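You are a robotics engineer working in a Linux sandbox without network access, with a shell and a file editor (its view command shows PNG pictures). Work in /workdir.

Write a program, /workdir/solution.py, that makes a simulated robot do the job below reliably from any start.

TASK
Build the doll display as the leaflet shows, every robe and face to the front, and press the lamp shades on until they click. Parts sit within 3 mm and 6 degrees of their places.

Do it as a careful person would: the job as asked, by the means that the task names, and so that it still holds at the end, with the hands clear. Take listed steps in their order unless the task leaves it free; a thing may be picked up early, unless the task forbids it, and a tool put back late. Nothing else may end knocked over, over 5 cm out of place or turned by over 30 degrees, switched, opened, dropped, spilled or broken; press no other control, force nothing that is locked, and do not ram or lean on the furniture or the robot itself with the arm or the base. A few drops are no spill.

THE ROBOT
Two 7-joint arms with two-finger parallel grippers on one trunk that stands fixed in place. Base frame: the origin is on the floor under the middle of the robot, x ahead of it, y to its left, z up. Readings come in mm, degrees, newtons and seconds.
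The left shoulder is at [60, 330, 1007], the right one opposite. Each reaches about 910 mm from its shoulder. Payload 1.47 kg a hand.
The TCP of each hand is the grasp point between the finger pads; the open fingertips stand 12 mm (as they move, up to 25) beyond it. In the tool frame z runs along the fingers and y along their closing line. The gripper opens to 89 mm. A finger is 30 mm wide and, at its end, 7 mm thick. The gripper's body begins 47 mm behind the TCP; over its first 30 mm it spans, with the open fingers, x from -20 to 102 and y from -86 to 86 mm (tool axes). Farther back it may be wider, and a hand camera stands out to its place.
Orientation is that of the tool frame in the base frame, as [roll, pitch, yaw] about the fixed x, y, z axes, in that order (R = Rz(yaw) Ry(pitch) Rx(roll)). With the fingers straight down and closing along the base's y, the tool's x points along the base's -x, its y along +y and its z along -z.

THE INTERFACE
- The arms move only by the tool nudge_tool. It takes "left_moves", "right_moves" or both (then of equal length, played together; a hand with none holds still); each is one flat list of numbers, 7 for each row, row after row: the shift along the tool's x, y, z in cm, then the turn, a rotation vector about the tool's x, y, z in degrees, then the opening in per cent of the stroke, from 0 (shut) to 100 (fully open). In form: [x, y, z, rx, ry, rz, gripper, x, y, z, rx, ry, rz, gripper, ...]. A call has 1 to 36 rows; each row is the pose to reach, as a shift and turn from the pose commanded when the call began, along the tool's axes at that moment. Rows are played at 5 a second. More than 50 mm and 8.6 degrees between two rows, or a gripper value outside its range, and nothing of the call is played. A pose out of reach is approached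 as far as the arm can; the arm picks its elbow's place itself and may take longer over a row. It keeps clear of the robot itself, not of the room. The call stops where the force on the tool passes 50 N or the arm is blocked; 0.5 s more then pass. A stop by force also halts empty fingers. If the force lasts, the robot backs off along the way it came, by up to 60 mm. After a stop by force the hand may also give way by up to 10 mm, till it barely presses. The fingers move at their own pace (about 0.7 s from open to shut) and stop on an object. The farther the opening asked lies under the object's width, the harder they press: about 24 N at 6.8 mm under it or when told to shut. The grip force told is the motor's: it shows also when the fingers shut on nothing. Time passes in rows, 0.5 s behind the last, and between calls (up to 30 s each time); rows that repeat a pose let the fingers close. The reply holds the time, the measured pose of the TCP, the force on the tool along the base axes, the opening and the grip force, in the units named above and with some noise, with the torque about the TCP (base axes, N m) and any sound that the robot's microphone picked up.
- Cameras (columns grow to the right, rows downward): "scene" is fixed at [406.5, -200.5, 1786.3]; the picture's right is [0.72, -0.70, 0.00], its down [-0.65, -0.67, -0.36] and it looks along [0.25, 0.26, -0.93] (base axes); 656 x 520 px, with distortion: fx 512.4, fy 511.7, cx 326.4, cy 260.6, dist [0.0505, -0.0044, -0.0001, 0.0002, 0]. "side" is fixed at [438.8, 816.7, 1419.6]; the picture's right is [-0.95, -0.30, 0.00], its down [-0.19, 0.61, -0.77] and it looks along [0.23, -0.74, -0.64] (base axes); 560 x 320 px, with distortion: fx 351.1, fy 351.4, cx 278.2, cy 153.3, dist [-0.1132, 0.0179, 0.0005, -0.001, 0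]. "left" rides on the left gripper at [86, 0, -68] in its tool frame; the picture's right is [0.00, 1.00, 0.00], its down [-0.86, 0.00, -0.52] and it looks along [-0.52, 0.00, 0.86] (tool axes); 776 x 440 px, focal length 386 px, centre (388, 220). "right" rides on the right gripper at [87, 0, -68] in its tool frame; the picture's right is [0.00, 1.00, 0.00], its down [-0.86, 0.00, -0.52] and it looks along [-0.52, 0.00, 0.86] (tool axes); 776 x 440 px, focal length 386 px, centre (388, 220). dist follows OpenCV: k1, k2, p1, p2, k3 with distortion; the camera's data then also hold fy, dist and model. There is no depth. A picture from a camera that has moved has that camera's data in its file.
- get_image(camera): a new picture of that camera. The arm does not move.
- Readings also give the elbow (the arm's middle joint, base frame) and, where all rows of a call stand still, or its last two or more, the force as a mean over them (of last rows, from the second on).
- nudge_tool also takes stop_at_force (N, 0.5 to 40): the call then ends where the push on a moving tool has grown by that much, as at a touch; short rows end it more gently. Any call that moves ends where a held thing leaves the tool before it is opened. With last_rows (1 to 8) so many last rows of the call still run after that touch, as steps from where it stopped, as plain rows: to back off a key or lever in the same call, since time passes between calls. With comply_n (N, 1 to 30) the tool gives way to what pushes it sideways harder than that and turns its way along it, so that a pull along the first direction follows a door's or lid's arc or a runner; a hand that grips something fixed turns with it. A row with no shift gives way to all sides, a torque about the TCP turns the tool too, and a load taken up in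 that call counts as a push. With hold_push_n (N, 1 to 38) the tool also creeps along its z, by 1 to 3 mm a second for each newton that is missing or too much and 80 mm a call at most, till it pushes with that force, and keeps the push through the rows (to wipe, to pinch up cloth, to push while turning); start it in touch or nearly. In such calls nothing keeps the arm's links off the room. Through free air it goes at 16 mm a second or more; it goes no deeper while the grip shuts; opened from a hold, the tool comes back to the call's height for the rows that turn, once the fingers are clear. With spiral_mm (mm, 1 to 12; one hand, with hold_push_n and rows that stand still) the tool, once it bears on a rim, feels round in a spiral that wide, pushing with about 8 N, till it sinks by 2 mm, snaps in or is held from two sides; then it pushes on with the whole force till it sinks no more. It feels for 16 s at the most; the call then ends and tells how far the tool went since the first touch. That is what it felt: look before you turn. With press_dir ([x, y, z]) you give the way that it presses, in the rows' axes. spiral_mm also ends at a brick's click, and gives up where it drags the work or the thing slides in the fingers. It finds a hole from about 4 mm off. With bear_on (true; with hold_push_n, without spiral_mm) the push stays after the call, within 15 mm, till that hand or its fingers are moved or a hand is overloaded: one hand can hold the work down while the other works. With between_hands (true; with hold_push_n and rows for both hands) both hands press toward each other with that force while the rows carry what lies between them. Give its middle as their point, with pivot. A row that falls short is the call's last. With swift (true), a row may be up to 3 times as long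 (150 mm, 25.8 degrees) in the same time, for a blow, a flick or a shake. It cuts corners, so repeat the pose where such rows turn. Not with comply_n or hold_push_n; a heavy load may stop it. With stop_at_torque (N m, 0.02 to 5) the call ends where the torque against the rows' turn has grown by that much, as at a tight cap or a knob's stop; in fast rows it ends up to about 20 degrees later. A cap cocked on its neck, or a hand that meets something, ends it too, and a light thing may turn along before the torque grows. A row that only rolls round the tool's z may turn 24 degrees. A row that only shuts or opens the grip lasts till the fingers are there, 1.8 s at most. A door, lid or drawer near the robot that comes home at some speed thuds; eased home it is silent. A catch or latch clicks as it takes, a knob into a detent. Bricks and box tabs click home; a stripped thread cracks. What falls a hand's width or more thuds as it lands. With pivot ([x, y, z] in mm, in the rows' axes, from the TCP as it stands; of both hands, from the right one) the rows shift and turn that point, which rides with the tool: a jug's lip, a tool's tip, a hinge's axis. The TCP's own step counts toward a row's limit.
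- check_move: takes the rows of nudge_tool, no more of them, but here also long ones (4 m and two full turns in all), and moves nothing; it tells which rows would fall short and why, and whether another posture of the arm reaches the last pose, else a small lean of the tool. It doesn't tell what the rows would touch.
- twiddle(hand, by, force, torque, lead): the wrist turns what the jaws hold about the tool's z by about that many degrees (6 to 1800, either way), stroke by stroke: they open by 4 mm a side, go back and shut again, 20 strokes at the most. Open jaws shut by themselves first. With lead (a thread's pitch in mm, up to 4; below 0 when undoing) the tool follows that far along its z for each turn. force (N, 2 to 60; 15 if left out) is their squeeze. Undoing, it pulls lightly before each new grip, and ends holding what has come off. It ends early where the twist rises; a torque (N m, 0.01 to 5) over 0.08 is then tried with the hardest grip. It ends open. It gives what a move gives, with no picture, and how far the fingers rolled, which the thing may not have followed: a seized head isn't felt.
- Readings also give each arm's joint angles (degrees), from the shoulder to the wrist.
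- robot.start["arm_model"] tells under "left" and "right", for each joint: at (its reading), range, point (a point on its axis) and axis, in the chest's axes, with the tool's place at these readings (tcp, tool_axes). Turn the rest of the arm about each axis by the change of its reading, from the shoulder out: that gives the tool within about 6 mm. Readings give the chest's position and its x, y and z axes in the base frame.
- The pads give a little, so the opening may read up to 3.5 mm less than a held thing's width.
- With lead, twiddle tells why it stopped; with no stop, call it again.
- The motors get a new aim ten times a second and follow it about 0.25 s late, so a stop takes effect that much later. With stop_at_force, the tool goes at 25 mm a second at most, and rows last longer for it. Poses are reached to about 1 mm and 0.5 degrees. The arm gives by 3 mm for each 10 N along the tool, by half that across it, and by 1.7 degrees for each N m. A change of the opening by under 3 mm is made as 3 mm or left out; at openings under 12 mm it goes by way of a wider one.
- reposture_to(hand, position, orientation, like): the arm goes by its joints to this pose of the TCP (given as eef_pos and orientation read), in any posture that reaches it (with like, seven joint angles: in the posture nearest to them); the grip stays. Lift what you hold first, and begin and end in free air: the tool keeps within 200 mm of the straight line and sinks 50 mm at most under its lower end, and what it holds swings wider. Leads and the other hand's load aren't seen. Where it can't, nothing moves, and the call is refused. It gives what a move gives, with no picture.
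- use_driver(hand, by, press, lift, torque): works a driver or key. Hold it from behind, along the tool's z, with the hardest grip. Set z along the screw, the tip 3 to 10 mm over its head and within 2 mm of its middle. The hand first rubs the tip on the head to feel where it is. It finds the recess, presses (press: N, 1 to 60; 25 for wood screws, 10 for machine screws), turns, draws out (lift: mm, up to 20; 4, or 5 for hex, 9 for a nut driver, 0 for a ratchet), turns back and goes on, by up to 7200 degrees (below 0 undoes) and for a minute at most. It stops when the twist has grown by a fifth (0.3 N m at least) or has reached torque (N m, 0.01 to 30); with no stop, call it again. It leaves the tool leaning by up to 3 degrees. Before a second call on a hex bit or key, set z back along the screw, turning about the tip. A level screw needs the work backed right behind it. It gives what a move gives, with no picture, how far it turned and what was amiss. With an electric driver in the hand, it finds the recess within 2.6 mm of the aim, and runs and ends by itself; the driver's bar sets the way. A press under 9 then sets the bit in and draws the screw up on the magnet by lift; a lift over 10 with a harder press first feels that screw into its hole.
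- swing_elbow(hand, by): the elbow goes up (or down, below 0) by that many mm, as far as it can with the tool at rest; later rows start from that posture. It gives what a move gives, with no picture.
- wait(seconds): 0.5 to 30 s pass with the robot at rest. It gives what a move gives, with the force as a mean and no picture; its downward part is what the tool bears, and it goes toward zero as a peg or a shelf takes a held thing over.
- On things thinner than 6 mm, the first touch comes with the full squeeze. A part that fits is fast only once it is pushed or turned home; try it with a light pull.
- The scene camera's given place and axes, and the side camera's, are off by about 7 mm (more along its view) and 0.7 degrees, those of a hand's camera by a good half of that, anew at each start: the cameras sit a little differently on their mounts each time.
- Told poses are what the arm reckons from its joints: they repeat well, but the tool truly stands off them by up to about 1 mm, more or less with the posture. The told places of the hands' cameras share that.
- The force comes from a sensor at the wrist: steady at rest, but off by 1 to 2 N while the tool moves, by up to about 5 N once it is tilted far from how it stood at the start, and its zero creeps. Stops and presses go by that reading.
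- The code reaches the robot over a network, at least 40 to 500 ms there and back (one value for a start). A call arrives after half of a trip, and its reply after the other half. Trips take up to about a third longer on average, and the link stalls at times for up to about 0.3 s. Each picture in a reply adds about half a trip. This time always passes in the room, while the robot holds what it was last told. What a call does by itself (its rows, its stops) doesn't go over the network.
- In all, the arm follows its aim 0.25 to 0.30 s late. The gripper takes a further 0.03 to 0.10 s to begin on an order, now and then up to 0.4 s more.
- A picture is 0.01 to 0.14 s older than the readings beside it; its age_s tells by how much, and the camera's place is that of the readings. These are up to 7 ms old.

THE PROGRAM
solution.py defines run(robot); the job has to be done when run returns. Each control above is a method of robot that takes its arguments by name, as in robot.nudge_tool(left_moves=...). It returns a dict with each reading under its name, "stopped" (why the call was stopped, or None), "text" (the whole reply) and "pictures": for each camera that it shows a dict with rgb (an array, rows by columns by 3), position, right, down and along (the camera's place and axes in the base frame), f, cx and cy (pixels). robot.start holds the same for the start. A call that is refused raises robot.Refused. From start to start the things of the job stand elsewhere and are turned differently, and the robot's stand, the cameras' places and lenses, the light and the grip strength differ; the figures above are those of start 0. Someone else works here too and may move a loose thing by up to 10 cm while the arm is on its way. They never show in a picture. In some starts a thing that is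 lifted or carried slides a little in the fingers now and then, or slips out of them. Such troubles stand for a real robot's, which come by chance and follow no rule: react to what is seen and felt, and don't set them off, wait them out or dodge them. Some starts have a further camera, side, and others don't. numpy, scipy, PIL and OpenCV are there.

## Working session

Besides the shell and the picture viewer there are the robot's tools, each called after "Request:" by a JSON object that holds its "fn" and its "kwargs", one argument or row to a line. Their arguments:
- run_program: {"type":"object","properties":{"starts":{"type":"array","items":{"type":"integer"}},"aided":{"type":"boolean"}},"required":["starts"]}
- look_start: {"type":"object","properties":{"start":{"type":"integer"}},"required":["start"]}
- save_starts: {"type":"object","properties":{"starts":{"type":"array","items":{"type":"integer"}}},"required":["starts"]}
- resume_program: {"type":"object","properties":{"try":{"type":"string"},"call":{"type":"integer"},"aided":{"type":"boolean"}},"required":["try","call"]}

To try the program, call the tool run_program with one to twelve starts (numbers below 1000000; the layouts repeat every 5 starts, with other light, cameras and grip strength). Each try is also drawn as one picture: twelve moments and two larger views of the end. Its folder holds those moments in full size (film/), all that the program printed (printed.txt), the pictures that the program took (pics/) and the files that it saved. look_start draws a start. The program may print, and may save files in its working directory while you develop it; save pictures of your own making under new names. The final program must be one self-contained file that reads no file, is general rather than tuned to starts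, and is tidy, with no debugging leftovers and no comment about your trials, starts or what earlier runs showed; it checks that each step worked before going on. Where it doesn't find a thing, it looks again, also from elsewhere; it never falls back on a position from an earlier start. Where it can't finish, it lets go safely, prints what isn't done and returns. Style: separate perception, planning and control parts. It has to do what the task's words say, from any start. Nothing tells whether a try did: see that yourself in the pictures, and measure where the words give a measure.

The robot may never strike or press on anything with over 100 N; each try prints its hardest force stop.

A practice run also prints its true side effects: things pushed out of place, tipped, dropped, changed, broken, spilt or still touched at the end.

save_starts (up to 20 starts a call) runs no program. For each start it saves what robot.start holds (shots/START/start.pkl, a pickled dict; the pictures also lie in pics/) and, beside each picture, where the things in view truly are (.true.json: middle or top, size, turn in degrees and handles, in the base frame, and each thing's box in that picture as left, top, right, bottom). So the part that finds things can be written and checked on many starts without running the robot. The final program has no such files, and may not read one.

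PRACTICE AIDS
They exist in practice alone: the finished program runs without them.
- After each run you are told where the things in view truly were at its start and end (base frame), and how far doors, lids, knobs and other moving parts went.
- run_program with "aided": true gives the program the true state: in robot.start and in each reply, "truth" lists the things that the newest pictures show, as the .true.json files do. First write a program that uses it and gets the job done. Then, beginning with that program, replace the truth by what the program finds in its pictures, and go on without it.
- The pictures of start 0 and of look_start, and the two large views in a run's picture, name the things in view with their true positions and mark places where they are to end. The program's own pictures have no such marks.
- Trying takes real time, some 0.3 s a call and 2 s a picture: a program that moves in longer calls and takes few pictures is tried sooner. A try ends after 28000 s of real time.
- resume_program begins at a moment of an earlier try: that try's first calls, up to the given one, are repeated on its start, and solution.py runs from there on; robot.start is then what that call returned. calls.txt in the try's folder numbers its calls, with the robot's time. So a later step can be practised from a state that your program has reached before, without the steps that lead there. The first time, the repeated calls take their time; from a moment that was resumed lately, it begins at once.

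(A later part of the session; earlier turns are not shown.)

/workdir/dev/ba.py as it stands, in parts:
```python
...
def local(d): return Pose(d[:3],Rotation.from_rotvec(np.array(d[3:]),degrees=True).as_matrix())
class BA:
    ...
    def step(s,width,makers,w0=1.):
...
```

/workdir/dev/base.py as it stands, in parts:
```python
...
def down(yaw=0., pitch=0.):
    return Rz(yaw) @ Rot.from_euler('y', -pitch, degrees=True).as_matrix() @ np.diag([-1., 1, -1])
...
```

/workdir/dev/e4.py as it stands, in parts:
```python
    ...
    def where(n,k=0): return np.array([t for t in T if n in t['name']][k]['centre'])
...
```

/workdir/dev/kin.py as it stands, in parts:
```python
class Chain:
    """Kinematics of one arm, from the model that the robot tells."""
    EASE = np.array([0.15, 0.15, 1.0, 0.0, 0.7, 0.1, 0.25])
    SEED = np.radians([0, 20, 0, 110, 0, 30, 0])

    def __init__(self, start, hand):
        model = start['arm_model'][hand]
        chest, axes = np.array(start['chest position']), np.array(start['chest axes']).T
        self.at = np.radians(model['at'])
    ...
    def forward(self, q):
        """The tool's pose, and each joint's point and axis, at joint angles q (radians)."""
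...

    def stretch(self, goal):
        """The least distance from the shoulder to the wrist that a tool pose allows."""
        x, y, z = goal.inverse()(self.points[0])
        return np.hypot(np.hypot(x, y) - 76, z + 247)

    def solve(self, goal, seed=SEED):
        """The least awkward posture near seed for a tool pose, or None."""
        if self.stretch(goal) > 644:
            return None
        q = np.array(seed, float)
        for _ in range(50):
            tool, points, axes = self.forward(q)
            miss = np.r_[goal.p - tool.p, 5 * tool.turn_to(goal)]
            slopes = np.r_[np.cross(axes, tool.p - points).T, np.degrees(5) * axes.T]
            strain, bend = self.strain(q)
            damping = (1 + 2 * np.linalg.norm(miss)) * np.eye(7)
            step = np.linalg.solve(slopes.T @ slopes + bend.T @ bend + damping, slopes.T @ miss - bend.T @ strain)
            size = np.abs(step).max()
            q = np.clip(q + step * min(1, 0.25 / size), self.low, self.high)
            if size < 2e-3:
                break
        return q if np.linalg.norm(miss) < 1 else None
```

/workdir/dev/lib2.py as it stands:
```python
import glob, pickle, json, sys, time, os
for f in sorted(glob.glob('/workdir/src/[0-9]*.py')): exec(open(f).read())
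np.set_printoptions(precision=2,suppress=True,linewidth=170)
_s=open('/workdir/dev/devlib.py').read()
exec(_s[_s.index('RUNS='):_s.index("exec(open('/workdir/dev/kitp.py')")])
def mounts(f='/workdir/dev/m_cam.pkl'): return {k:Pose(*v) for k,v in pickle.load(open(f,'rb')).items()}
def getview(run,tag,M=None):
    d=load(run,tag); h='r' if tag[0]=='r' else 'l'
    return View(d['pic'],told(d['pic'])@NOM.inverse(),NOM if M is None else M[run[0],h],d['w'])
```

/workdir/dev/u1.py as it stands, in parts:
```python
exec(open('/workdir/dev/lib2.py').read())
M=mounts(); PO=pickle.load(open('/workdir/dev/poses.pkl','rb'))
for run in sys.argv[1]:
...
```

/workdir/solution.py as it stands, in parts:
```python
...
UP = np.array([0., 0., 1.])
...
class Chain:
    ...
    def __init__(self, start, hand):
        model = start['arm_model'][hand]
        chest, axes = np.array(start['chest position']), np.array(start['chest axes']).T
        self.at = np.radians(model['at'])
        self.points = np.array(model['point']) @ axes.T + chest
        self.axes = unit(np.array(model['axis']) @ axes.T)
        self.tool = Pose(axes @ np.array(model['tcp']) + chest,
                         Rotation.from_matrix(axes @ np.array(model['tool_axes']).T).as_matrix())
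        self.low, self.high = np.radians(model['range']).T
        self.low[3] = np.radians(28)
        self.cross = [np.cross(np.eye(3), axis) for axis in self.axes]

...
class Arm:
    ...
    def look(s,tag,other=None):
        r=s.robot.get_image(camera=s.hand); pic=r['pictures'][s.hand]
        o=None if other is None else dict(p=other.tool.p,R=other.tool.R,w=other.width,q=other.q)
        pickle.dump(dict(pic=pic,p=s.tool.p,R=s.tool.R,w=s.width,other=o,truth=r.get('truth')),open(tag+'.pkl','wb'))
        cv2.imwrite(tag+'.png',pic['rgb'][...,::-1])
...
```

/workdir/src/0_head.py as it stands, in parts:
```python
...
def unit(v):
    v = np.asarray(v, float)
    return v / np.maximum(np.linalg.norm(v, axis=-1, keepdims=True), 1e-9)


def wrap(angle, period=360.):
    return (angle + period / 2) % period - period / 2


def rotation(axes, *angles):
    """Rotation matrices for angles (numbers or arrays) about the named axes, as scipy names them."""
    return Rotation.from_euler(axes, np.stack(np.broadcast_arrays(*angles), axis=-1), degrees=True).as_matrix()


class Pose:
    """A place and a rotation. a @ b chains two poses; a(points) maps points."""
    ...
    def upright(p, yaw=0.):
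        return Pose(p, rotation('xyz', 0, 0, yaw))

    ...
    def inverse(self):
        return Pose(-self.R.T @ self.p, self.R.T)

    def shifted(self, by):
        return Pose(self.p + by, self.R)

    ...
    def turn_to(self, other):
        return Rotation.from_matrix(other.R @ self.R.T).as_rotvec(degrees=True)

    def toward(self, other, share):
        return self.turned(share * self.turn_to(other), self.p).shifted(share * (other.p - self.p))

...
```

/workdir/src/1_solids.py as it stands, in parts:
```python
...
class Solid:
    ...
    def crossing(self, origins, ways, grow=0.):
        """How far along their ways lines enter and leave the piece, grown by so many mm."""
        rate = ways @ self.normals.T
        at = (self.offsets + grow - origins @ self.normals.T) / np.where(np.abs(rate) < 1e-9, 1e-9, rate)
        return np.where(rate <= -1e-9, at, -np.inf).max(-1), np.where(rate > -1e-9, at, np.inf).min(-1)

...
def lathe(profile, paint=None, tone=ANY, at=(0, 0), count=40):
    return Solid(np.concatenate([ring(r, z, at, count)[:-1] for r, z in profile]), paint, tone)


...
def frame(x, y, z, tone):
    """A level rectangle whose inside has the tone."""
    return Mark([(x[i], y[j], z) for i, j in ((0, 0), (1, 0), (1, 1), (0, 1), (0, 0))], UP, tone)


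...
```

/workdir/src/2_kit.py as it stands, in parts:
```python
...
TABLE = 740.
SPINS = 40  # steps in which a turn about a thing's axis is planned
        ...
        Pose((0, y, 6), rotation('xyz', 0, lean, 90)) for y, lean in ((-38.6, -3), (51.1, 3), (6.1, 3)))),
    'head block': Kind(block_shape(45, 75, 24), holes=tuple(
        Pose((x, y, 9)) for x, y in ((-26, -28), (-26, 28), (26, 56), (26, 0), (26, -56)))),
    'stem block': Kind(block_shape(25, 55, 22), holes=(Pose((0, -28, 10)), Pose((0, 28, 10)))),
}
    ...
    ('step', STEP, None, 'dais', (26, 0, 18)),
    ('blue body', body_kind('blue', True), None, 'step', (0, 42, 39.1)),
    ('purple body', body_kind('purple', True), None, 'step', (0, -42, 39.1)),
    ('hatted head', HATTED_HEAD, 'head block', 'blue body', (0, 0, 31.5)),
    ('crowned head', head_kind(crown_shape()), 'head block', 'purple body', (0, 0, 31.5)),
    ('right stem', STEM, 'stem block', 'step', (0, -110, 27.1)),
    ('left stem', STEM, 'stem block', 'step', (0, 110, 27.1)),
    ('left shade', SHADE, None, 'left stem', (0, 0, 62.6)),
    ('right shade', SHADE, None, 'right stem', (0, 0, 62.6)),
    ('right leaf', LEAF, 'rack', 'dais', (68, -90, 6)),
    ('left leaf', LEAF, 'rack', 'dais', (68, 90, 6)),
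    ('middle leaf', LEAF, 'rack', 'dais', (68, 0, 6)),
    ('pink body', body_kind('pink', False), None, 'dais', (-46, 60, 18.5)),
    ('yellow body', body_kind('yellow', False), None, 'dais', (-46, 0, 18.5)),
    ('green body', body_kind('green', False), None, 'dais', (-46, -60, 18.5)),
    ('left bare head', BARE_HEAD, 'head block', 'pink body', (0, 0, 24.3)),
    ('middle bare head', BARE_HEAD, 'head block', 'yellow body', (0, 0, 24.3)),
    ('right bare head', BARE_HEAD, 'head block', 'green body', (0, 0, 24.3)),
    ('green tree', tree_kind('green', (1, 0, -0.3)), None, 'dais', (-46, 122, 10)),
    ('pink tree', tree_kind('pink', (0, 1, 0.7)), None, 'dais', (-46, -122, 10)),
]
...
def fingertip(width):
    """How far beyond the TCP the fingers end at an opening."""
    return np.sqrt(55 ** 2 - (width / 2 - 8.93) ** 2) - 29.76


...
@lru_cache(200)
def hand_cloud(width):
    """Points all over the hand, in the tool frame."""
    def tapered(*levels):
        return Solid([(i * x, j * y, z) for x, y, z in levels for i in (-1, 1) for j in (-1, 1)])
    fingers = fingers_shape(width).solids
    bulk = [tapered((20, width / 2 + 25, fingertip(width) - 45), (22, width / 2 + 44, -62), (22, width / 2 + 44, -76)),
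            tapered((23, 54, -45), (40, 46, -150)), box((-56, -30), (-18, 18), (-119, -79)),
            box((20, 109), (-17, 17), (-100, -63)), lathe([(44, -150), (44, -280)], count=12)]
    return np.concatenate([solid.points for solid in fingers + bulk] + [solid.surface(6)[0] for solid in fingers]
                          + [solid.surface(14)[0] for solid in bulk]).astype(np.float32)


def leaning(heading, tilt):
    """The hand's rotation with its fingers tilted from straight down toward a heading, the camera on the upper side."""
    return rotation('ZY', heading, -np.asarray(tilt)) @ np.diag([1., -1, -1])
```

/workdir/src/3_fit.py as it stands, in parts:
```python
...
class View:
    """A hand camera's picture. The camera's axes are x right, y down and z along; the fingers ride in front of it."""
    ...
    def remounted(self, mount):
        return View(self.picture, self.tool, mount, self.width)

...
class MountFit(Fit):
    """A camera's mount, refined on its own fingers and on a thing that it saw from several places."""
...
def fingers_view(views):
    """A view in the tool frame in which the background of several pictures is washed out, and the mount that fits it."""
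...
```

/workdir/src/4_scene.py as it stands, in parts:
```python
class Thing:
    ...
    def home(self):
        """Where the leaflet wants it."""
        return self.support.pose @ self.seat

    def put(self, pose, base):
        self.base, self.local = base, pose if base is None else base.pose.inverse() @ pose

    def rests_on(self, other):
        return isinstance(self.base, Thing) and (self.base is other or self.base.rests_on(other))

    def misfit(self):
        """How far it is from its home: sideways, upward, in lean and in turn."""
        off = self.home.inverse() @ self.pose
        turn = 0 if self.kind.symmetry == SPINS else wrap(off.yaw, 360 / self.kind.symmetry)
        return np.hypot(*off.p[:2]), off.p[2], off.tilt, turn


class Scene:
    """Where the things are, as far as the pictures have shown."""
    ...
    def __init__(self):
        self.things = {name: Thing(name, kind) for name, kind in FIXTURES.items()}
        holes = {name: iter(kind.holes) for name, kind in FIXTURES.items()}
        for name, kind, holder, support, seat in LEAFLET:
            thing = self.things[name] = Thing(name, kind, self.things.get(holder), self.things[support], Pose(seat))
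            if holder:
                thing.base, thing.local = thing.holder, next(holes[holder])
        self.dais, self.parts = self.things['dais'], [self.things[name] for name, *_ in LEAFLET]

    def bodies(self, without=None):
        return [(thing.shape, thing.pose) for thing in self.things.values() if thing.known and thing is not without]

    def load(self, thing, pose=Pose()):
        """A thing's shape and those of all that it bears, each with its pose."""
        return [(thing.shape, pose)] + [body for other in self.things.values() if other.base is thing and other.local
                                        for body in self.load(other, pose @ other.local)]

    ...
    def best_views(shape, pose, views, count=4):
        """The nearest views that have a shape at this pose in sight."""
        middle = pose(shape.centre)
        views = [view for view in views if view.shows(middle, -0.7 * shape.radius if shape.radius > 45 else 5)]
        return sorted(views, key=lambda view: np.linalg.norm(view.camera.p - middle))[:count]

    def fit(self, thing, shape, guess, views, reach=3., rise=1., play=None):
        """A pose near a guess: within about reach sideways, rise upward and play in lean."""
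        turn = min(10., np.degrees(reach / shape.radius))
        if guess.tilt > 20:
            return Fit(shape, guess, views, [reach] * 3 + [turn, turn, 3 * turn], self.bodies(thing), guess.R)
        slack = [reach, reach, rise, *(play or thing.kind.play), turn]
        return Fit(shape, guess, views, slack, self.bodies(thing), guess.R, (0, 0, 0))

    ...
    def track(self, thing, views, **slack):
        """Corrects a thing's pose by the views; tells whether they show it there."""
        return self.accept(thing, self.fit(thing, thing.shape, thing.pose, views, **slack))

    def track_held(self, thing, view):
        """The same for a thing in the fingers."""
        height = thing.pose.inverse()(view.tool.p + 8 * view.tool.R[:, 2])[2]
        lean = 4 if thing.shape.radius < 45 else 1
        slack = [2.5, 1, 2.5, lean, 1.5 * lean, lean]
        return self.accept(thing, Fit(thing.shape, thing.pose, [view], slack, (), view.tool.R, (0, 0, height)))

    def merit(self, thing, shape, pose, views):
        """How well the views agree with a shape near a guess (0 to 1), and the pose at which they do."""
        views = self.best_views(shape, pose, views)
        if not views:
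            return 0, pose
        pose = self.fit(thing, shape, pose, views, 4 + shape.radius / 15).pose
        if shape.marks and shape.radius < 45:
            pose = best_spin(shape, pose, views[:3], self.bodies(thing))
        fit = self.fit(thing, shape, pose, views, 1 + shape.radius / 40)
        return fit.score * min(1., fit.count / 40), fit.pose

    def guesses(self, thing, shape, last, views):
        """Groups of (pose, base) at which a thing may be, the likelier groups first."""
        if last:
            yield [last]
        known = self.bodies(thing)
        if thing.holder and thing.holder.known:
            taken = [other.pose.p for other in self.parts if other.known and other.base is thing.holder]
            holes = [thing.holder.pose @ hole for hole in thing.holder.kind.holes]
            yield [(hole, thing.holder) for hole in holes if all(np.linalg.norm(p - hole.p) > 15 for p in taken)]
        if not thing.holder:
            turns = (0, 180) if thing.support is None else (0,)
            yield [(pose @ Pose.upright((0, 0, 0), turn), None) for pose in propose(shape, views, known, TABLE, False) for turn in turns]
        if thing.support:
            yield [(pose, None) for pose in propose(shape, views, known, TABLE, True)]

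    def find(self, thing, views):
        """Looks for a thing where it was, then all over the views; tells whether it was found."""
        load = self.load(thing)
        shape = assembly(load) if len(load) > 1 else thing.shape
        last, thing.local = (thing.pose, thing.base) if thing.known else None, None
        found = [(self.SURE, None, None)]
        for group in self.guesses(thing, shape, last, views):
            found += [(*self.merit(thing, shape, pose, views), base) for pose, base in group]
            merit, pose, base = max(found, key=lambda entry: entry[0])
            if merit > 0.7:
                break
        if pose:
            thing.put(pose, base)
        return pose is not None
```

```bash
cd /workdir/src; python3 - <<'E'
s=open('4_scene.py').read()
s=s.replace('''        """Where the leaflet wants it."""
        return self.support.pose @ self.seat
''','''        """Where the leaflet wants it. It faces halfway between its support's front and the display's."""
        base = self.support.pose
        front = self.support.home.yaw if self.support.support else base.yaw
        off = wrap(base.yaw - front, 360 / self.support.kind.symmetry)
        return Pose.upright((base @ Pose.upright((0, 0, 0), front + off - base.yaw))(self.seat), front + off / 2)
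''')
s=s.replace("self.things[support], Pose(seat))","self.things[support], seat)")
s=s.replace("def merit(self, thing, shape, pose, views):","def merit(self, thing, shape, pose, reach, views):")
s=s.replace("pose = self.fit(thing, shape, pose, views, 4 + shape.radius / 15).pose","pose = self.fit(thing, shape, pose, views, reach).pose")
s=s.replace("fit = self.fit(thing, shape, pose, views, 1 + shape.radius / 40)","fit = self.fit(thing, shape, pose, views, reach / 3)")
s=s.replace('''"""Groups of (pose, base) at which a thing may be, the likelier groups first."""''','''"""Groups of (pose, base) at which a thing may be, each with how far it may be off; the likelier groups first."""''')
s=s.replace("yield [last]\n","yield [last], 2.5\n").replace("> 15 for p in taken)]\n","> 15 for p in taken)], 2.5\n")
s=s.replace("for turn in turns]\n","for turn in turns], rough\n").replace("TABLE, True)]\n","TABLE, True)], rough\n")
s=s.replace("        known = self.bodies(thing)\n","        known, rough = self.bodies(thing), 4 + shape.radius / 15\n")
s=s.replace("for group in self.guesses","for group, reach in self.guesses").replace("self.merit(thing, shape, pose, views), base)","self.merit(thing, shape, pose, reach, views), base)")
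s=s.replace('''        return [(thing.shape, thing.pose) for thing in self.things.values() if thing.known and thing is not without]
''','''        """The shapes and poses of the known things, less one of them and what it bears."""
        return [(thing.shape, thing.pose) for thing in self.things.values()
                if thing.known and thing is not without and (bearing or not thing.rests_on(without))]
''').replace("def bodies(self, without=None):","def bodies(self, without=None, bearing=True):")
s=s.replace("less one of them and what it bears","less one of them and, unless bearing, what it bears")
open('4_scene.py','w').write(s)
k=open('../dev/kin.py').read()
k=k[k.index('class Chain'):]
k=k.replace('''    def stretch(self, goal):
        """The least distance from the shoulder to the wrist that a tool pose allows."""
        x, y, z = goal.inverse()(self.points[0])
''','''    def stretch(self, p, R):
        """The least distance from the shoulder to the wrist that tool poses allow."""
        x, y, z = np.einsum('...ji,...j->i...', R, self.points[0] - p)
''').replace("self.stretch(goal) > 644","self.stretch(goal.p, goal.R) > self.REACH").replace("    EASE =","    REACH = 644\n    EASE =")
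open('5_plan.py','w').write('''# ------------------------------------------------------------------------------------------------ planning

OPEN = 88.8
CRUISE = TABLE + 250  # a hand at this height is clear of all things


'''+k.rstrip()+'''


class Terrain:
    """How high the things stand, as maps that leave more and more room round them."""
    CELL, CORNER, SIZE = 1.5, np.array([330, -720]), np.array([440, 980])
    MARGINS = (0, 1, 2, 4, 8)  # cells

    def __init__(self, bodies):
        heights = np.full(self.SIZE, TABLE, np.float32)
        for shape, pose in bodies:
            for solid in shape.solids:
                patch = tuple(slice(along.min() - 1, along.max() + 2) for along in self.cells(pose(solid.points)))
                x, y = np.mgrid[patch] * self.CELL + self.CORNER[:, None, None]
                enter, leave = solid.crossing(pose.inverse()(np.dstack([x, y, 0 * x])), pose.R[2], 0.75)
                heights[patch] = np.maximum(heights[patch], np.where(enter < leave, leave - 0.75, 0))
        self.maps = [cv2.dilate(heights, cv2.getStructuringElement(cv2.MORPH_ELLIPSE, (2 * m + 1,) * 2)) for m in self.MARGINS]

    def cells(self, points):
        cells = np.clip(np.rint((points[..., :2] - self.CORNER) / self.CELL).astype(np.int32), 1, self.SIZE - 2)
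        return cells[..., 0], cells[..., 1]

    def room(self, clouds):
        """How many of the margins each cloud of points keeps. Its lowest points may come close to what is under them."""
        cells, z = self.cells(clouds), clouds[..., 2]
        allowance = 0.3 + 0.4 * (z - z.min(-1, keepdims=True))
        return sum(np.all(z - np.minimum(allowance, 0.3 + margin * self.CELL) > heights[cells], axis=-1)
                   for margin, heights in zip(self.MARGINS, self.maps))

    def lift(self, clouds):
        """How far each cloud of points has to rise to be well clear."""
        return np.max(self.maps[-1][self.cells(clouds)] + 12 - clouds[..., 2], axis=-1)


def gape(kind):
    """The opening at which the fingers come to a thing and leave it."""
    return min(OPEN, kind.girth + 9)


@lru_cache(None)
def grips_for(kind):
    """The tool's poses in a thing's frame, at spin zero."""
    return [Pose(height * UP, leaning(0, tilt)) @ Pose((corner * (inset - 15), 0, inset + 1 - fingertip(kind.width)))
            for height, corner, inset in kind.bites for tilt in range(-45, 70, 5)]


@dataclass
class Transfer:
    """An arm, its tool's pose in the thing's frame, and where the thing is to go: a turn at its home, or a resting place."""
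    arm: object
    grip: Pose
    base: object
    local: Pose

    @property
    def target(self):
        return self.local if self.base is None else self.base.pose @ self.local


class Planner:
    """Chooses grips, resting places and ways through the air."""
    ROOM_MERIT = np.array([-np.inf, 0, 3, 5, 6, 6.5])

    def __init__(self, scene, arms):
        self.scene, self.arms = scene, arms

    def rate(self, kind, pose, grips, terrain):
        """How well each arm could hold a thing at a pose, by arm, spin and grip."""
        spins = pose.R @ rotation('xyz', 0, 0, np.arange(SPINS) * 360 / SPINS)
        R = spins[:, None] @ np.array([grip.R for grip in grips])
        p = pose.p + np.array([grip.p for grip in grips]) @ spins.transpose(0, 2, 1)
        stretch = np.array([arm.chain.stretch(p, R) for arm in self.arms])
        tilt, heading = np.degrees(np.arcsin(R[..., 2, 0].clip(-1, 1))), np.arctan2(R[..., 0, 1], -R[..., 1, 1])
        merit = -np.abs(tilt - kind.tilt) / 8 - heading ** 2 / 2 - np.maximum(stretch - 590, 0) / 15
        merit[(stretch > Chain.REACH - 4) | (np.abs(R[..., 2, 1]) > 0.3)] = -np.inf
        usable = np.isfinite(merit).any(0)
        cloud = np.r_[hand_cloud(gape(kind)), hand_cloud(kind.width, False)]
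        if usable.any():
            clouds = cloud @ R[usable].transpose(0, 2, 1).astype(np.float32) + p[usable, None].astype(np.float32)
            merit[:, usable] += self.ROOM_MERIT[terrain.room(clouds)]
        return merit

    @staticmethod
    def feasible(arm, tool, terrain):
        """Whether the arm has a posture for a tool pose in which its wrist and forearm are clear too."""
        q = arm.chain.solve(tool)
        if q is None:
            return False
        _, points, axes = arm.chain.forward(q)
        back = axes[4] * np.sign(axes[4] @ (points[3] - points[5]))
        centres = points[5] + np.arange(0, 250, 30)[:, None] * back
        return terrain.room((centres[:, None] + 55 * FACINGS).reshape(-1, 3)) > 1

    def destinations(self, thing, terrain):
        """Groups of places for a thing, as (base, pose, cost of each turn about its axis): its home, then places to regrip it."""
        turns, kind, home = np.abs(wrap(np.arange(SPINS), SPINS)), thing.kind, thing.home
        right = np.arange(SPINS) % (SPINS // kind.symmetry) == 0
        yield [(thing.support, home, np.where(right, 0, np.inf))]
        places = [] if kind.keyed else [(thing.support, home, 0.5 * turns)]
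        if thing.holder:
            taken = [other.pose.p for other in self.scene.parts if other.known and other is not thing]
            for hole in (thing.holder.pose @ hole for hole in thing.holder.kind.holes):
                if all(np.linalg.norm(p - hole.p) > 15 for p in taken):
                    costs = np.where(right, 0, np.inf) if kind.keyed else 0.5 * turns
                    places.append((thing.holder, Pose.upright(hole.p, hole.yaw if kind.keyed else home.yaw), costs))
        else:
            spots = [Pose.upright((x, y, TABLE), home.yaw) for x in range(560, 760, 30) for y in range(-420, 520, 30)]
            footprint = np.r_[thing.shape.spots[0], thing.shape.spots[0] + 25 * thing.shape.spots[1]] * (1, 1, 0) + 12.5 * UP
            spots = [spot for spot in spots if terrain.lift(spot(footprint)) < 0]
            spots.sort(key=lambda spot: np.hypot(2 * (spot.p[0] - 580), spot.p[1] - (home.p[1] + thing.pose.p[1]) / 2))
            places += [(None, spot, 0.5 * turns) for spot in spots[:9:3]]
        yield places

    def transfer(self, thing):
        """The best way to bring a thing home or, where that can't be done in one go, nearer to it; None if there is none."""
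        kind, terrain = thing.kind, Terrain(self.scene.bodies(thing, bearing=False))
        grips = [thing.local.inverse()] if thing.held else grips_for(kind)
        if thing.held:
            take = np.full((len(self.arms), SPINS, 1), -np.inf)
            take[self.arms.index(thing.base), 0] = 0
        else:
            take = self.rate(kind, thing.pose, grips, terrain)
            take[:, ~np.isin(np.arange(SPINS), kind.spins)] = -np.inf
        for places in filter(None, self.destinations(thing, terrain)):
            gives = [self.rate(kind, pose, grips, terrain) for _, pose, _ in places]
            merit = np.array([[take + np.roll(give, -turn, axis=1) - cost for turn, cost in enumerate(costs)]
                              for give, (_, _, costs) in zip(gives, places)])
            for index in np.argsort(-merit, axis=None)[:min(40, np.isfinite(merit).sum())]:
                place, turn, arm, spin, grip = np.unravel_index(index, merit.shape)
                (base, pose, _), arm = places[place], self.arms[arm]
                grip = Pose.upright((0, 0, 0), spin * 360 / SPINS) @ grips[grip]
                target = pose @ Pose.upright((0, 0, 0), turn * 360 / SPINS)
                if self.feasible(arm, target @ grip, terrain) and (thing.held or self.feasible(arm, thing.pose @ grip, terrain)):
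                    return Transfer(arm, grip, base, base.pose.inverse() @ target if base else target)
        return None

    def routes(self, arm, goal):
        """Ways over the things to a tool pose, or to as near above it as is clear; low and short ways first."""
        held = self.scene.held_by(arm)
        terrain, cloud = Terrain(self.scene.bodies(held, bearing=False)), hand_cloud(round(arm.width))
        if held:
            cloud = np.concatenate([cloud] + [pose(points) for shape, pose in self.scene.load(held, held.local)
                                              for points in (shape.points[::3], shape.spots[0])])
        start, routes = arm.pose, []
        detours = [(x, y) for x in (580, 650) for y in range(-250, 450, 130)] if held else []
        for via in [(start.p[:2] + goal.p[:2]) / 2] + detours:
            corners = np.array([start.p[:2], via, goal.p[:2]])
            along = np.r_[0, np.cumsum(np.linalg.norm(np.diff(corners, axis=0), axis=1) + 1e-3)]
            shares = np.linspace(0, 1, 2 + int(max(along[-1] / 22, np.linalg.norm(start.turn_to(goal)) / 5)))
            poses = [start.toward(goal, share) for share in shares]
            for pose, share in zip(poses, shares):
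                pose.p[:2] = [np.interp(share * along[-1], along, coordinate) for coordinate in corners.T]
            z = maximum_filter1d([pose.p[2] + terrain.lift(pose(cloud)) for pose in poses], 3)
            z[0], z[-1] = max(z[0], start.p[2]), max(z[-1], goal.p[2])
            z = np.maximum(np.minimum(np.maximum.accumulate(z), np.maximum.accumulate(z[::-1])[::-1]), np.linspace(z[0], z[-1], len(z)))
            routes.append((z.mean() + 0.15 * along[-1], [Pose((*pose.p[:2], height), pose.R) for pose, height in zip(poses, z)]))
        return [route for _, route in sorted(routes, key=lambda entry: entry[0])[:3]]

    def aloft(self, arm, pose):
        """A tool pose over the given one that is clear of everything and well within reach."""
        held = self.scene.held_by(arm)
        pose = Pose((*pose.p[:2], max(pose.p[2], CRUISE + (held.shape.height if held else 0))), pose.R)
        for _ in range(20):
            if arm.chain.stretch(pose.p, pose.R) > Chain.REACH - 15:
                pose = pose.shifted(10 * unit((arm.chain.points[0] - pose.p) * (1, 1, 0)))
        return pose
''')
s=open('4_scene.py').read()
s=s.replace('''    def load(self, thing''','''    def held_by(self, arm):
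        return next((thing for thing in self.parts if thing.base is arm), None)

    def load(self, thing''')
open('4_scene.py','w').write(s)
s=open('2_kit.py').read()
s=s.replace('''def hand_cloud(width):
    """Points all over the hand, in the tool frame."""''','''def hand_cloud(width, whole=True):
    """Points all over the whole hand, or only its fingers, in the tool frame."""''')
s=s.replace("lathe([(44, -150), (44, -280)], count=12)]","lathe([(44, -150), (44, -280)], count=12)] if whole else []")
open('2_kit.py','w').write(s)
E
cat > ../dev/u2.py <<'E'
exec(open('/workdir/dev/lib2.py').read())
PO=pickle.load(open('/workdir/dev/poses.pkl','rb'))
NM={'dais':'dais','rack':'rack','head block':'hblock','stem block':'sblock','step':'step','blue body':'blue','purple body':'purple','hatted head':'hat','crowned head':'crown','right stem':'stem0','left stem':'stem1','left shade':'shade0','right shade':'shade1','right leaf':'leaf2','left leaf':'leaf0','middle leaf':'leaf1','pink body':'pink','yellow body':'yellow','green body':'green','left bare head':'bare0','middle bare head':'bare1','right bare head':'bare2','green tree':'gtree','pink tree':'ptree'}
class A:
    def __init__(s,st,h): s.hand=h; s.chain=Chain(st,h)
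def ht(R): return round(np.degrees(np.arctan2(R[0,1],-R[1,1]))),round(np.degrees(np.arcsin(R[2,0])))
def world(run):
    st=pickle.load(open(f'/workdir/shots/{run}/start.pkl','rb')); sc=Scene(); arms=[A(st,h) for h in('left','right')]
    for n,t in sc.things.items(): t.put(Pose(*PO[run,NM[n]][2:]),t.holder)
    return sc,arms,Planner(sc,arms)
if __name__=='__main__':
  for run in sys.argv[1]:
    sc,arms,pl=world(run)
    for t in sc.parts:
      for k in range(3):
        t0=time.time(); tr=pl.transfer(t); dt=time.time()-t0
        if tr is None: print(run,t.name,'NONE'); t.put(t.home,t.support); break
        T=Terrain(sc.bodies(t)); cl=np.r_[hand_cloud(gape(t.kind)),hand_cloud(t.kind.width,False)]
        a,b=t.pose@tr.grip,tr.target@tr.grip
        print(run,t.name.ljust(17),tr.arm.hand[0],ht(a.R),ht(b.R),'room',T.room(a(cl)),T.room(b(cl)),'stretch',round(tr.arm.chain.stretch(a.p,a.R)),round(tr.arm.chain.stretch(b.p,b.R)),'z%.0f'%tr.grip.p[2],tr.base and tr.base.name,'%.1fs'%dt)
        t.put(tr.target,tr.base)
        if tr.base is t.support and abs(t.misfit()[3])<2: break
E
cd ../dev; OMP_NUM_THREADS=1 python3 u2.py 01
```

```text
0 step              l (-80, 45) (-92, 45) room 5 5 stretch 410 620 z32 dais 0.3s
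0 blue body         r (14, 45) (16, 45) room 3 5 stretch 567 586 z28 step 0.1s
0 purple body       l (-10, 45) (7, 45) room 3 5 stretch 576 538 z28 step 0.2s
0 hatted head       r (32, 45) (34, 45) room 5 5 stretch 429 576 z46 blue body 0.2s
0 crowned head      r (5, 44) (-11, 45) room 5 5 stretch 432 567 z46 purple body 0.2s
0 right stem        l (-10, 40) (7, 40) room 5 5 stretch 310 571 z48 step 0.2s
0 left stem         l (-1, 40) (-11, 40) room 5 5 stretch 306 468 z48 step 0.2s
0 left shade        r (-3, 45) (34, 45) room 5 4 stretch 489 617 z32 left stem 0.2s
0 right shade       r (-4, 45) (-2, 45) room 5 5 stretch 401 515 z32 right stem 0.2s
0 right leaf        l (-92, 37) (-2, 40) room 5 5 stretch 602 603 z152 dais 0.3s
0 left leaf         l (88, 32) (-2, 35) room 5 5 stretch 600 553 z152 dais 0.3s
0 middle leaf       l (88, 32) (88, 35) room 5 5 stretch 606 600 z152 rack 0.7s
0 middle leaf       l (88, 35) (88, 35) room 5 5 stretch 600 600 z152 rack 0.7s
0 middle leaf       l (88, 35) (88, 35) room 5 5 stretch 600 600 z152 rack 0.7s
0 pink body         r (31, 45) (-2, 45) room 3 5 stretch 563 572 z29 dais 0.2s
0 yellow body       r (26, 45) (52, 45) room 5 3 stretch 317 509 z29 dais 0.3s
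0 green body        r (50, 45) (52, 45) room 5 3 stretch 331 480 z29 dais 0.3s
0 left bare head    r (-4, 45) (7, 45) room 4 5 stretch 470 552 z46 pink body 0.2s
0 middle bare head  r (14, 45) (-11, 45) room 4 4 stretch 485 542 z46 yellow body 0.2s
0 right bare head   r (5, 45) (-2, 45) room 5 5 stretch 475 485 z46 green body 0.3s
0 green tree        l (-2, 40) (-20, 40) room 4 4 stretch 438 414 z57 dais 0.2s
0 pink tree         l (26, 40) (16, 40) room 5 4 stretch 370 549 z57 dais 0.2s
1 step              l (-97, 45) (-88, 45) room 5 5 stretch 465 621 z32 dais 0.2s
1 blue body         r (18, 45) (2, 45) room 3 5 stretch 562 599 z28 step 0.1s
1 purple body       r (6, 45) (38, 45) room 5 5 stretch 348 547 z28 step 0.2s
1 hatted head       r (5, 45) (11, 45) room 4 5 stretch 416 586 z46 blue body 0.2s
1 crowned head      r (5, 44) (-7, 45) room 5 5 stretch 425 565 z46 purple body 0.2s
1 right stem        l (-28, 40) (2, 40) room 5 4 stretch 294 589 z48 step 0.2s
1 left stem         l (-1, 40) (-7, 40) room 5 5 stretch 275 476 z48 step 0.2s
1 left shade        r (2, 45) (29, 45) room 3 4 stretch 539 612 z32 left stem 0.1s
1 right shade       r (1, 45) (2, 45) room 5 5 stretch 482 523 z32 right stem 0.1s
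1 right leaf        l (-86, 37) (2, 40) room 5 5 stretch 573 631 z152 dais 0.3s
1 left leaf         l (-86, 38) (2, 35) room 5 5 stretch 588 566 z162 dais 0.3s
1 middle leaf       l (-86, 38) (-86, 35) room 5 5 stretch 580 586 z162 rack 0.7s
1 middle leaf       l (-86, 35) (-86, 35) room 5 5 stretch 584 577 z152 rack 0.7s
1 middle leaf       l (-86, 35) (-86, 35) room 5 5 stretch 577 577 z152 rack 0.7s
1 pink body         r (4, 40) (-7, 40) room 3 5 stretch 544 579 z29 dais 0.1s
1 yellow body       r (18, 45) (47, 45) room 5 3 stretch 314 508 z29 dais 0.2s
1 green body        r (38, 45) (47, 45) room 5 3 stretch 378 485 z29 dais 0.2s
1 left bare head    r (32, 44) (47, 45) room 5 5 stretch 482 530 z46 pink body 0.2s
1 middle bare head  r (5, 44) (-16, 45) room 4 4 stretch 481 548 z46 yellow body 0.2s
1 right bare head   r (-4, 44) (-7, 45) room 5 5 stretch 475 495 z46 green body 0.2s
1 green tree        l (29, 40) (-25, 40) room 5 4 stretch 464 422 z57 dais 0.2s
1 pink tree         l (0, 40) (20, 40) room 5 4 stretch 325 590 z57 dais 0.3s
```

```bash
cd /workdir/src; cat > 6_control.py <<'E'
# ------------------------------------------------------------------------------------------------ control

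class Trouble(Exception):
    """Something isn't as planned; the step begins anew after a fresh look."""


def told_camera(picture):
    return Pose(picture['position'], Rotation.from_matrix(np.c_[picture['right'], picture['down'], picture['along']]).as_matrix())


class Arm:
    """One arm with its gripper and its camera."""

    def __init__(self, robot, hand):
        self.robot, self.hand, self.side = robot, hand, 1 if hand == 'left' else -1
        self.chain, self.opening = Chain(robot.start, hand), OPEN
        self.note(robot.start)
        self.mount = self.told_mount = self.pose.inverse() @ told_camera(robot.start['pictures'][hand])
        self.parking = Pose((450, 400 * self.side, 1080), leaning(0, 20))

    def note(self, reply):
        self.pose = Pose(reply[f'{self.hand}_eef_pos'], rotation('xyz', *reply[f'{self.hand}_orientation']))
        self.width, self.force = reply[f'{self.hand}_width'], np.array(reply[f'{self.hand}_contact_force'])
        return reply

    def rows(self, poses):
        steps = [self.pose.inverse() @ pose for pose in poses]
        rows = [[*step.p / 10, *Pose().turn_to(step), 100 * self.opening / OPEN] for step in steps]
        return {f'{self.hand}_moves': np.ravel(rows).tolist()}

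    def can_follow(self, poses):
        poses = poses[::-1][::1 + len(poses) // 30][::-1]
        return self.robot.check_move(**self.rows(poses))['every row is in reach']

    def move(self, *goals, pace=30, rest=1, **options):
        """Goes straight from goal to goal, by pace mm a row at most; returns the last reply."""
        poses = [self.pose]
        for goal in goals:
            last = poses[-1]
            count = int(max(np.linalg.norm(goal.p - last.p) / pace, np.linalg.norm(last.turn_to(goal)) / 6)) + 1
            poses += [last.toward(goal, (k + 1) / count) for k in range(count)]
        poses = poses[1:] + poses[-1:] * rest
        for first in range(0, len(poses), 36):
            reply = self.note(self.robot.nudge_tool(**self.rows(poses[first:first + 36]), **options))
            if reply['stopped']:
                break
        return reply

    def settle(self, goal):
        """Goes to a pose near by, as exactly as the arm can."""
        for _ in range(3):
            if np.linalg.norm(goal.p - self.pose.p) < 0.15 and np.linalg.norm(self.pose.turn_to(goal)) < 0.08:
                break
            if self.move(goal, pace=15)['stopped']:
                raise Trouble('the hand was stopped on its way')

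    def set_fingers(self, opening):
        self.opening = opening
        self.move(rest=3)

    def swing_to(self, goal):
        """Goes to a pose by the joints, into an easy posture; tells whether it could."""
        q = self.chain.solve(goal)
        if q is None:
            return False
        try:
            orientation = Rotation.from_matrix(goal.R).as_euler('xyz', degrees=True)
            self.note(self.robot.reposture_to(hand=self.hand, position=goal.p.tolist(), orientation=orientation.tolist(),
                                              like=np.degrees(q).tolist()))
        except self.robot.Refused:
            return False
        return True

    def aimed(self, target, distance, heading, tilt):
        """The tool pose from which the camera looks at a point."""
        camera = Pose(R=leaning(heading, tilt)) @ self.mount
        return Pose(target - distance * camera.R[:, 2] - camera.p, leaning(heading, tilt))

    def look(self):
        picture = self.robot.get_image(camera=self.hand)['pictures'][self.hand]
        self.pose = told_camera(picture) @ self.told_mount.inverse()
        return View(picture, self.pose, self.mount, self.width)


class Builder:
    """Carries out the leaflet's steps and checks each of them."""
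    # Where a hand's camera looks to see its half of the table: x, y, distance, heading and tilt for the left hand.
    STATIONS = [(590, 440, 400, 25, 31), (780, 420, 400, 30, 42), (770, 200, 400, -30, 45), (580, 200, 400, -15, 29),
                (700, 40, 360, -65, 35), (700, 40, 380, -5, 55)]

    def __init__(self, robot):
        self.arms, self.scene = [Arm(robot, hand) for hand in ('left', 'right')], Scene()
        self.planner = Planner(self.scene, self.arms)

    # -- moving about

    def glide(self, arm, goal):
        """Takes the tool over the things to a pose, or to as near above it as is clear; tells whether it found a way."""
        route = next(filter(arm.can_follow, self.planner.routes(arm, goal)), None)
        if route and arm.move(*route)['stopped']:
            raise Trouble('the hand was stopped on its way')
        return bool(route)

    def swing(self, arm, goal):
        """Rises clear of everything and goes by the joints to above a pose."""
        if arm.pose.p[2] < CRUISE - 10:
            self.glide(arm, self.planner.aloft(arm, arm.pose))
        goal = self.planner.aloft(arm, goal)
        if arm.pose.p[2] > CRUISE - 10 and not arm.swing_to(goal):
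            arm.swing_to(self.planner.aloft(arm, arm.pose.toward(goal, 0.5).shifted(40 * UP)))
            arm.swing_to(goal)

    def park(self, arm):
        if np.linalg.norm(arm.pose.p - arm.parking.p) > 20 or np.linalg.norm(arm.pose.turn_to(arm.parking)) > 10:
            self.swing(arm, arm.parking)
            if np.linalg.norm(arm.pose.p - arm.parking.p) > 20:
                self.glide(arm, arm.parking)

    def travel(self, arm, goal):
        """Like glide, from anywhere, with the other arm out of the way. A held thing is carried low where it can be."""
        self.park(self.arms[1 - self.arms.index(arm)])
        if not self.scene.held_by(arm) and np.linalg.norm(goal.p - arm.pose.p) > 130:
            self.swing(arm, goal)
        if np.linalg.norm(goal.p - arm.pose.p) > 3 and not self.glide(arm, goal):
            self.swing(arm, goal)
            if not self.glide(arm, goal):
                raise Trouble('the hand found no way')

    # -- looking round

    def tour(self, arm):
        """Pictures from all of a hand's stations."""
        if not self.scene.held_by(arm):
            arm.opening = OPEN
        views = []
        for x, y, distance, heading, tilt in self.STATIONS:
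            self.travel(arm, arm.aimed(np.array([x, y * arm.side, TABLE]), distance, heading * arm.side, tilt))
            arm.move()
            views.append(arm.look())
        return views

    def calibrate(self, arm):
        """Finds out how the camera sits on the hand; returns the pictures taken for it."""
        views = self.tour(arm)
        hand_view, dais = fingers_view(views), self.scene.dais
        arm.mount = hand_view.camera
        if self.scene.find(dais, [view.remounted(arm.mount) for view in views]):
            near = self.scene.best_views(dais.shape, dais.pose, [view.remounted(arm.mount) for view in views], 6)
            arm.mount = MountFit(hand_view, dais.shape, dais.pose, near).mount
        return [view.remounted(arm.mount) for view in views]

    def survey(self, views):
        """Brings the scene up to date with pictures of the whole table."""
        for thing in self.scene.things.values():
            if not thing.held and not (thing.known and self.scene.track(thing, self.scene.best_views(thing.shape, thing.pose, views))):
                self.scene.find(thing, views)
            elif thing.holder:
                self.scene.find(thing, views)

    # -- handling

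    def sight(self, thing, views, **slack):
        if not self.scene.track(thing, views, **slack):
            raise Trouble(f"the {thing.name} isn't where it was")

    def check_hold(self, arm, thing):
        if abs(arm.width - thing.kind.width) > 4:
            thing.put(thing.pose, None)
            raise Trouble("it isn't in the fingers")

    def plan(self, thing):
        transfer = self.planner.transfer(thing)
        if transfer is None:
            raise Trouble('no grip suits it')
        return transfer

    def pick(self, thing):
        """Looks at a thing from right above it, grips it and draws it out of its seat."""
        kind, transfer = thing.kind, self.plan(thing)
        for _ in range(3):
            arm, before = transfer.arm, thing.pose
            top = before(thing.shape.points)[:, 2].max()
            goal = before @ transfer.grip
            arm.opening = gape(kind)
            self.travel(arm, Pose((*goal.p[:2], top + 35), goal.R))
            views = [arm.look()]
            self.scene.respin(thing, views)
            self.sight(thing, views)
            if np.linalg.norm(thing.pose.p - before.p) < 4 and (kind.symmetry == SPINS or np.linalg.norm(before.turn_to(thing.pose)) < 8):
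                break
            transfer = self.plan(thing)
        else:
            raise Trouble("it can't be made out")
        goal = thing.pose @ transfer.grip
        arm.settle(goal.shifted((top + 28 - goal.p[2]) * UP))
        arm.move(goal, pace=5, stop_at_force=3)
        if arm.pose.p[2] > goal.p[2] + 2.5:
            raise Trouble('the fingers met something')
        arm.set_fingers(0)
        self.check_hold(arm, thing)
        thing.put(thing.pose, arm)
        way = thing.pose.R[:, 2] if thing.pose.tilt < 10 else UP
        if arm.move(arm.pose.shifted((kind.entry + 8) * way), pace=5, stop_at_force=15)['stopped']:
            raise Trouble("it didn't come free")
        self.check_hold(arm, thing)

    def sight_held(self, arm, thing):
        view = arm.look()
        self.check_hold(arm, thing)
        if not self.scene.track_held(thing, view):
            self.scene.respin(thing, [view])
            if not self.scene.track_held(thing, view):
                raise Trouble("it can't be made out in the fingers")
        return view

    def place(self, thing):
        """Carries a held thing to its place, aims it by sight and sets it down."""
        arm, kind = thing.base, thing.kind
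        self.sight_held(arm, thing)
        transfer, views = self.plan(thing), []
        for aside in (40, 0):
            goal = transfer.target @ thing.local.inverse()
            self.travel(arm, goal.shifted((kind.entry + 6) * UP - aside * unit(goal.R[:, 0] * (1, 1, 0))))
            views.append(self.sight_held(arm, thing))
            if transfer.base:
                self.sight(transfer.base, views)
            transfer = self.plan(thing)
        self.insert(arm, thing, transfer.target @ thing.local.inverse())
        thing.put(thing.pose, transfer.base)
        self.release(arm, thing)

    def insert(self, arm, thing, goal):
        """Lowers the tool till the held thing is seated; feels for the way in where it stands on a rim."""
        arm.move(Pose((*goal.p[:2], arm.pose.p[2]), goal.R))
        arm.settle(goal.shifted((thing.kind.entry + 3) * UP))
        arm.move(goal.shifted(-5 * UP), pace=2, stop_at_force=4)
        if arm.pose.p[2] > goal.p[2] + 2:
            arm.move(rest=5, hold_push_n=10, spiral_mm=3, press_dir=(-arm.pose.R[2]).tolist())
        if arm.pose.p[2] > goal.p[2] + 3:
            arm.move(goal.shifted((thing.kind.entry + 8) * UP), pace=5)
            raise Trouble("it didn't go in")

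    def release(self, arm, thing):
        """Lets go, rises and looks how the thing stands."""
        arm.set_fingers(gape(thing.kind))
        top = thing.pose(thing.shape.points)[:, 2].max()
        arm.move(Pose((*arm.pose.p[:2], top + 35), arm.pose.R), pace=15)
        views = [arm.look()]
        if thing.base:
            self.scene.track(thing.base, views, reach=1)
        self.sight(thing, views, play=(3, 3))

    # -- the job

    @staticmethod
    def in_place(thing):
        if not thing.known or thing.base is not thing.support:
            return False
        aside, above, lean, turn = thing.misfit()
        return aside < 2 and abs(above) < 2.5 and lean < 4.5 and abs(turn) < 3

    def recover(self):
        """Takes the hands clear and looks at everything anew."""
        for arm in self.arms:
            held = self.scene.held_by(arm)
            if held and abs(arm.width - held.kind.width) > 4:
                held.put(held.pose, None)
            if not self.scene.held_by(arm) and arm.opening == 0:
                arm.set_fingers(min(OPEN, arm.width + 10))
        self.survey([view for arm in self.arms for view in self.tour(arm)])

    def fit_part(self, thing):
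        """Works on one part till it is in its place; tells whether it is."""
        for _ in range(4):
            if self.in_place(thing):
                return True
            try:
                if not thing.known:
                    raise Trouble("it wasn't seen")
                if not thing.held:
                    self.pick(thing)
                self.place(thing)
            except Trouble as trouble:
                print(f'{thing.name}: {trouble}')
                if not (thing.held and 'go in' in str(trouble)):
                    self.recover()
        return self.in_place(thing)

    def build(self):
        self.survey([view for arm in self.arms for view in self.calibrate(arm)])
        for thing in self.scene.parts:
            if not self.fit_part(thing):
                print(f'Not done: {thing.name}')
                if thing.held:
                    break
        for arm in self.arms:
            self.park(arm)


def run(robot):
    Builder(robot).build()
E
cat > ../dev/dbg.py <<'E'


# ======================= dev hooks =======================
import pickle, time, traceback, sys, os
np.set_printoptions(precision=1,suppress=True,linewidth=200)
_LOG=open('log.txt','w',buffering=1); _T0=time.time(); _ST=dict(n=0,t=0,calls=0,truth=None)
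def log(*a): print('[%4d %4.0f c%d]'%(time.time()-_T0,_ST['t'],_ST['calls']),*a,file=_LOG)
_print=print
def print(*a,**k):
    _print(*a,**k)
    if 'file' not in k: log('PRINT',*a)
def ht(R): return '(%d,%d)'%(round(np.degrees(np.arctan2(R[0,1],-R[1,1]))),round(np.degrees(np.arcsin(R[2,0]))))
def eul(R): return Rotation.from_matrix(R).as_euler('xyz',degrees=True)
class Spy:
    def __init__(s,r): s.r=r; s.start=r.start; s.Refused=r.Refused
    def __getattr__(s,n):
        def f(**k):
            _ST['calls']+=1
            try: r=getattr(s.r,n)(**k)
            except s.Refused as e: log('REFUSED',n,str(e)[:150]); raise
            _ST['t']=r.get('time',_ST['t'])
            if r.get('truth'): _ST['truth']=r['truth']
            o={a:b for a,b in k.items() if not a.endswith('moves')}
            if n=='check_move' and not r['every row is in reach']: log('   check:',r['text'][:300].replace('\n',' | '))
            if n=='nudge_tool':
                h='left' if 'left_moves' in k else 'right'
                extra=[l for l in r['text'].split('\n') if not l.startswith(('left_','right_','time','chest'))]
                if o or r['stopped'] or VERBOSE: log('   nudge',h[0],len(k[h+'_moves'])//7,o,np.array(r[h+'_eef_pos']),'F',np.array(r[h+'_contact_force']),'w%.1f'%r[h+'_width'],' | '.join(extra)[:330])
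                elif any('ound' in l for l in extra): log('   sound',extra)
            return r
        return f
VERBOSE=False
def _wrap(cls,name,after):
    old=getattr(cls,name)
    def new(*a,**k):
        r=old(*a,**k); after(r,*a,**k); return r
    setattr(cls,name,new)
def _looked(v,arm):
    _ST['n']+=1; v.n=_ST['n']; v.picture['n']=v.n
    sc=_ST['b'].scene
    st={n:(t.pose.p,t.pose.R,getattr(t.base,'name',getattr(t.base,'hand',None))) for n,t in sc.things.items() if t.known}
    pickle.dump(dict(pic=v.picture,tool=(v.tool.p,v.tool.R),mount=(arm.mount.p,arm.mount.R),w=v.width,hand=arm.hand,state=st),open('v%03d.pkl'%v.n,'wb'))
    log('  look',v.n,arm.hand[0],arm.pose.p,ht(arm.pose.R),'w%.1f'%arm.width)
_wrap(Arm,'look',_looked)
_acc=Scene.accept
def _accept(s,thing,fit):
    before=thing.pose; r=_acc(s,thing,fit); d=before.inverse()@fit.pose
    ns=[v.picture.get('n') for _,v in fit.sights]
    log('  fit',thing.name,'held' if thing.held else '',ns,'OK' if r else 'FAIL','%.2f/%d'%(fit.score,fit.count),'d',fit.pose.p-before.p,eul(d.R),'at',fit.pose.p,eul(fit.pose.R))
    pickle.dump((thing.name,ns,fit.pose.p,fit.pose.R,fit.score),_FITS); _FITS.flush()
    return r
_FITS=open('fits.pkl','wb')
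Scene.accept=_accept
_wrap(Scene,'find',lambda r,s,t,v:log('  find',t.name,r,*((t.pose.p,eul(t.pose.R)) if r else ())))
_wrap(Planner,'transfer',lambda r,s,t:log('  plan',t.name,*((r.arm.hand,ht((t.pose@r.grip).R),ht((r.target@r.grip).R),getattr(r.base,'name',None),r.target.p,round(r.target.yaw,1),'grip',r.grip.p,eul(r.grip.R)) if r else ['NONE'])))
_wrap(Builder,'release',lambda r,s,a,t:log('  MISFIT',t.name,np.array(t.misfit())))
_wrap(Arm,'set_fingers',lambda r,a,o:log('   fingers',o,'w%.1f'%a.width,a.pose.p,'F',a.force))
_ins=Builder.insert
def _insert(s,arm,thing,goal):
    log('  insert',thing.name,'goal',goal.p)
    try: return _ins(s,arm,thing,goal)
    finally: log('  inserted, tool-goal',arm.pose.p-goal.p,'F',arm.force)
Builder.insert=_insert
_fp=Builder.fit_part
def _fit_part(s,thing):
    if ONLY and not any(o in thing.name for o in ONLY): return True
    log('=====',thing.name); return _fp(s,thing)
Builder.fit_part=_fit_part
ONLY=[]
def run(robot):
    b=_ST['b']=Builder(Spy(robot))
    try: b.build()
    except Exception: print(traceback.format_exc()[-900:])
    log('END')
E
cat > ../dev/mk.sh <<'E'
#!/bin/bash
# mk.sh [extra python lines] -> dev build ; mk.sh final -> clean build
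cd /workdir; python3 - "$@" <<'P'
import sys,glob
s='\n\n\n'.join(open(f).read().strip('\n') for f in sorted(glob.glob('src/[0-9]*.py')))+'\n'
if sys.argv[1:]!=['final']: s+=open('dev/dbg.py').read()+'\n'.join(sys.argv[1:])+'\n'
compile(s,'solution.py','exec'); open('solution.py','w').write(s); print(len(s.split('\n')),'lines')
P
E
chmod +x ../dev/mk.sh; ../dev/mk.sh "ONLY=['step','blue','purple','hatted','crowned']"
```

```text
1495 lines
```

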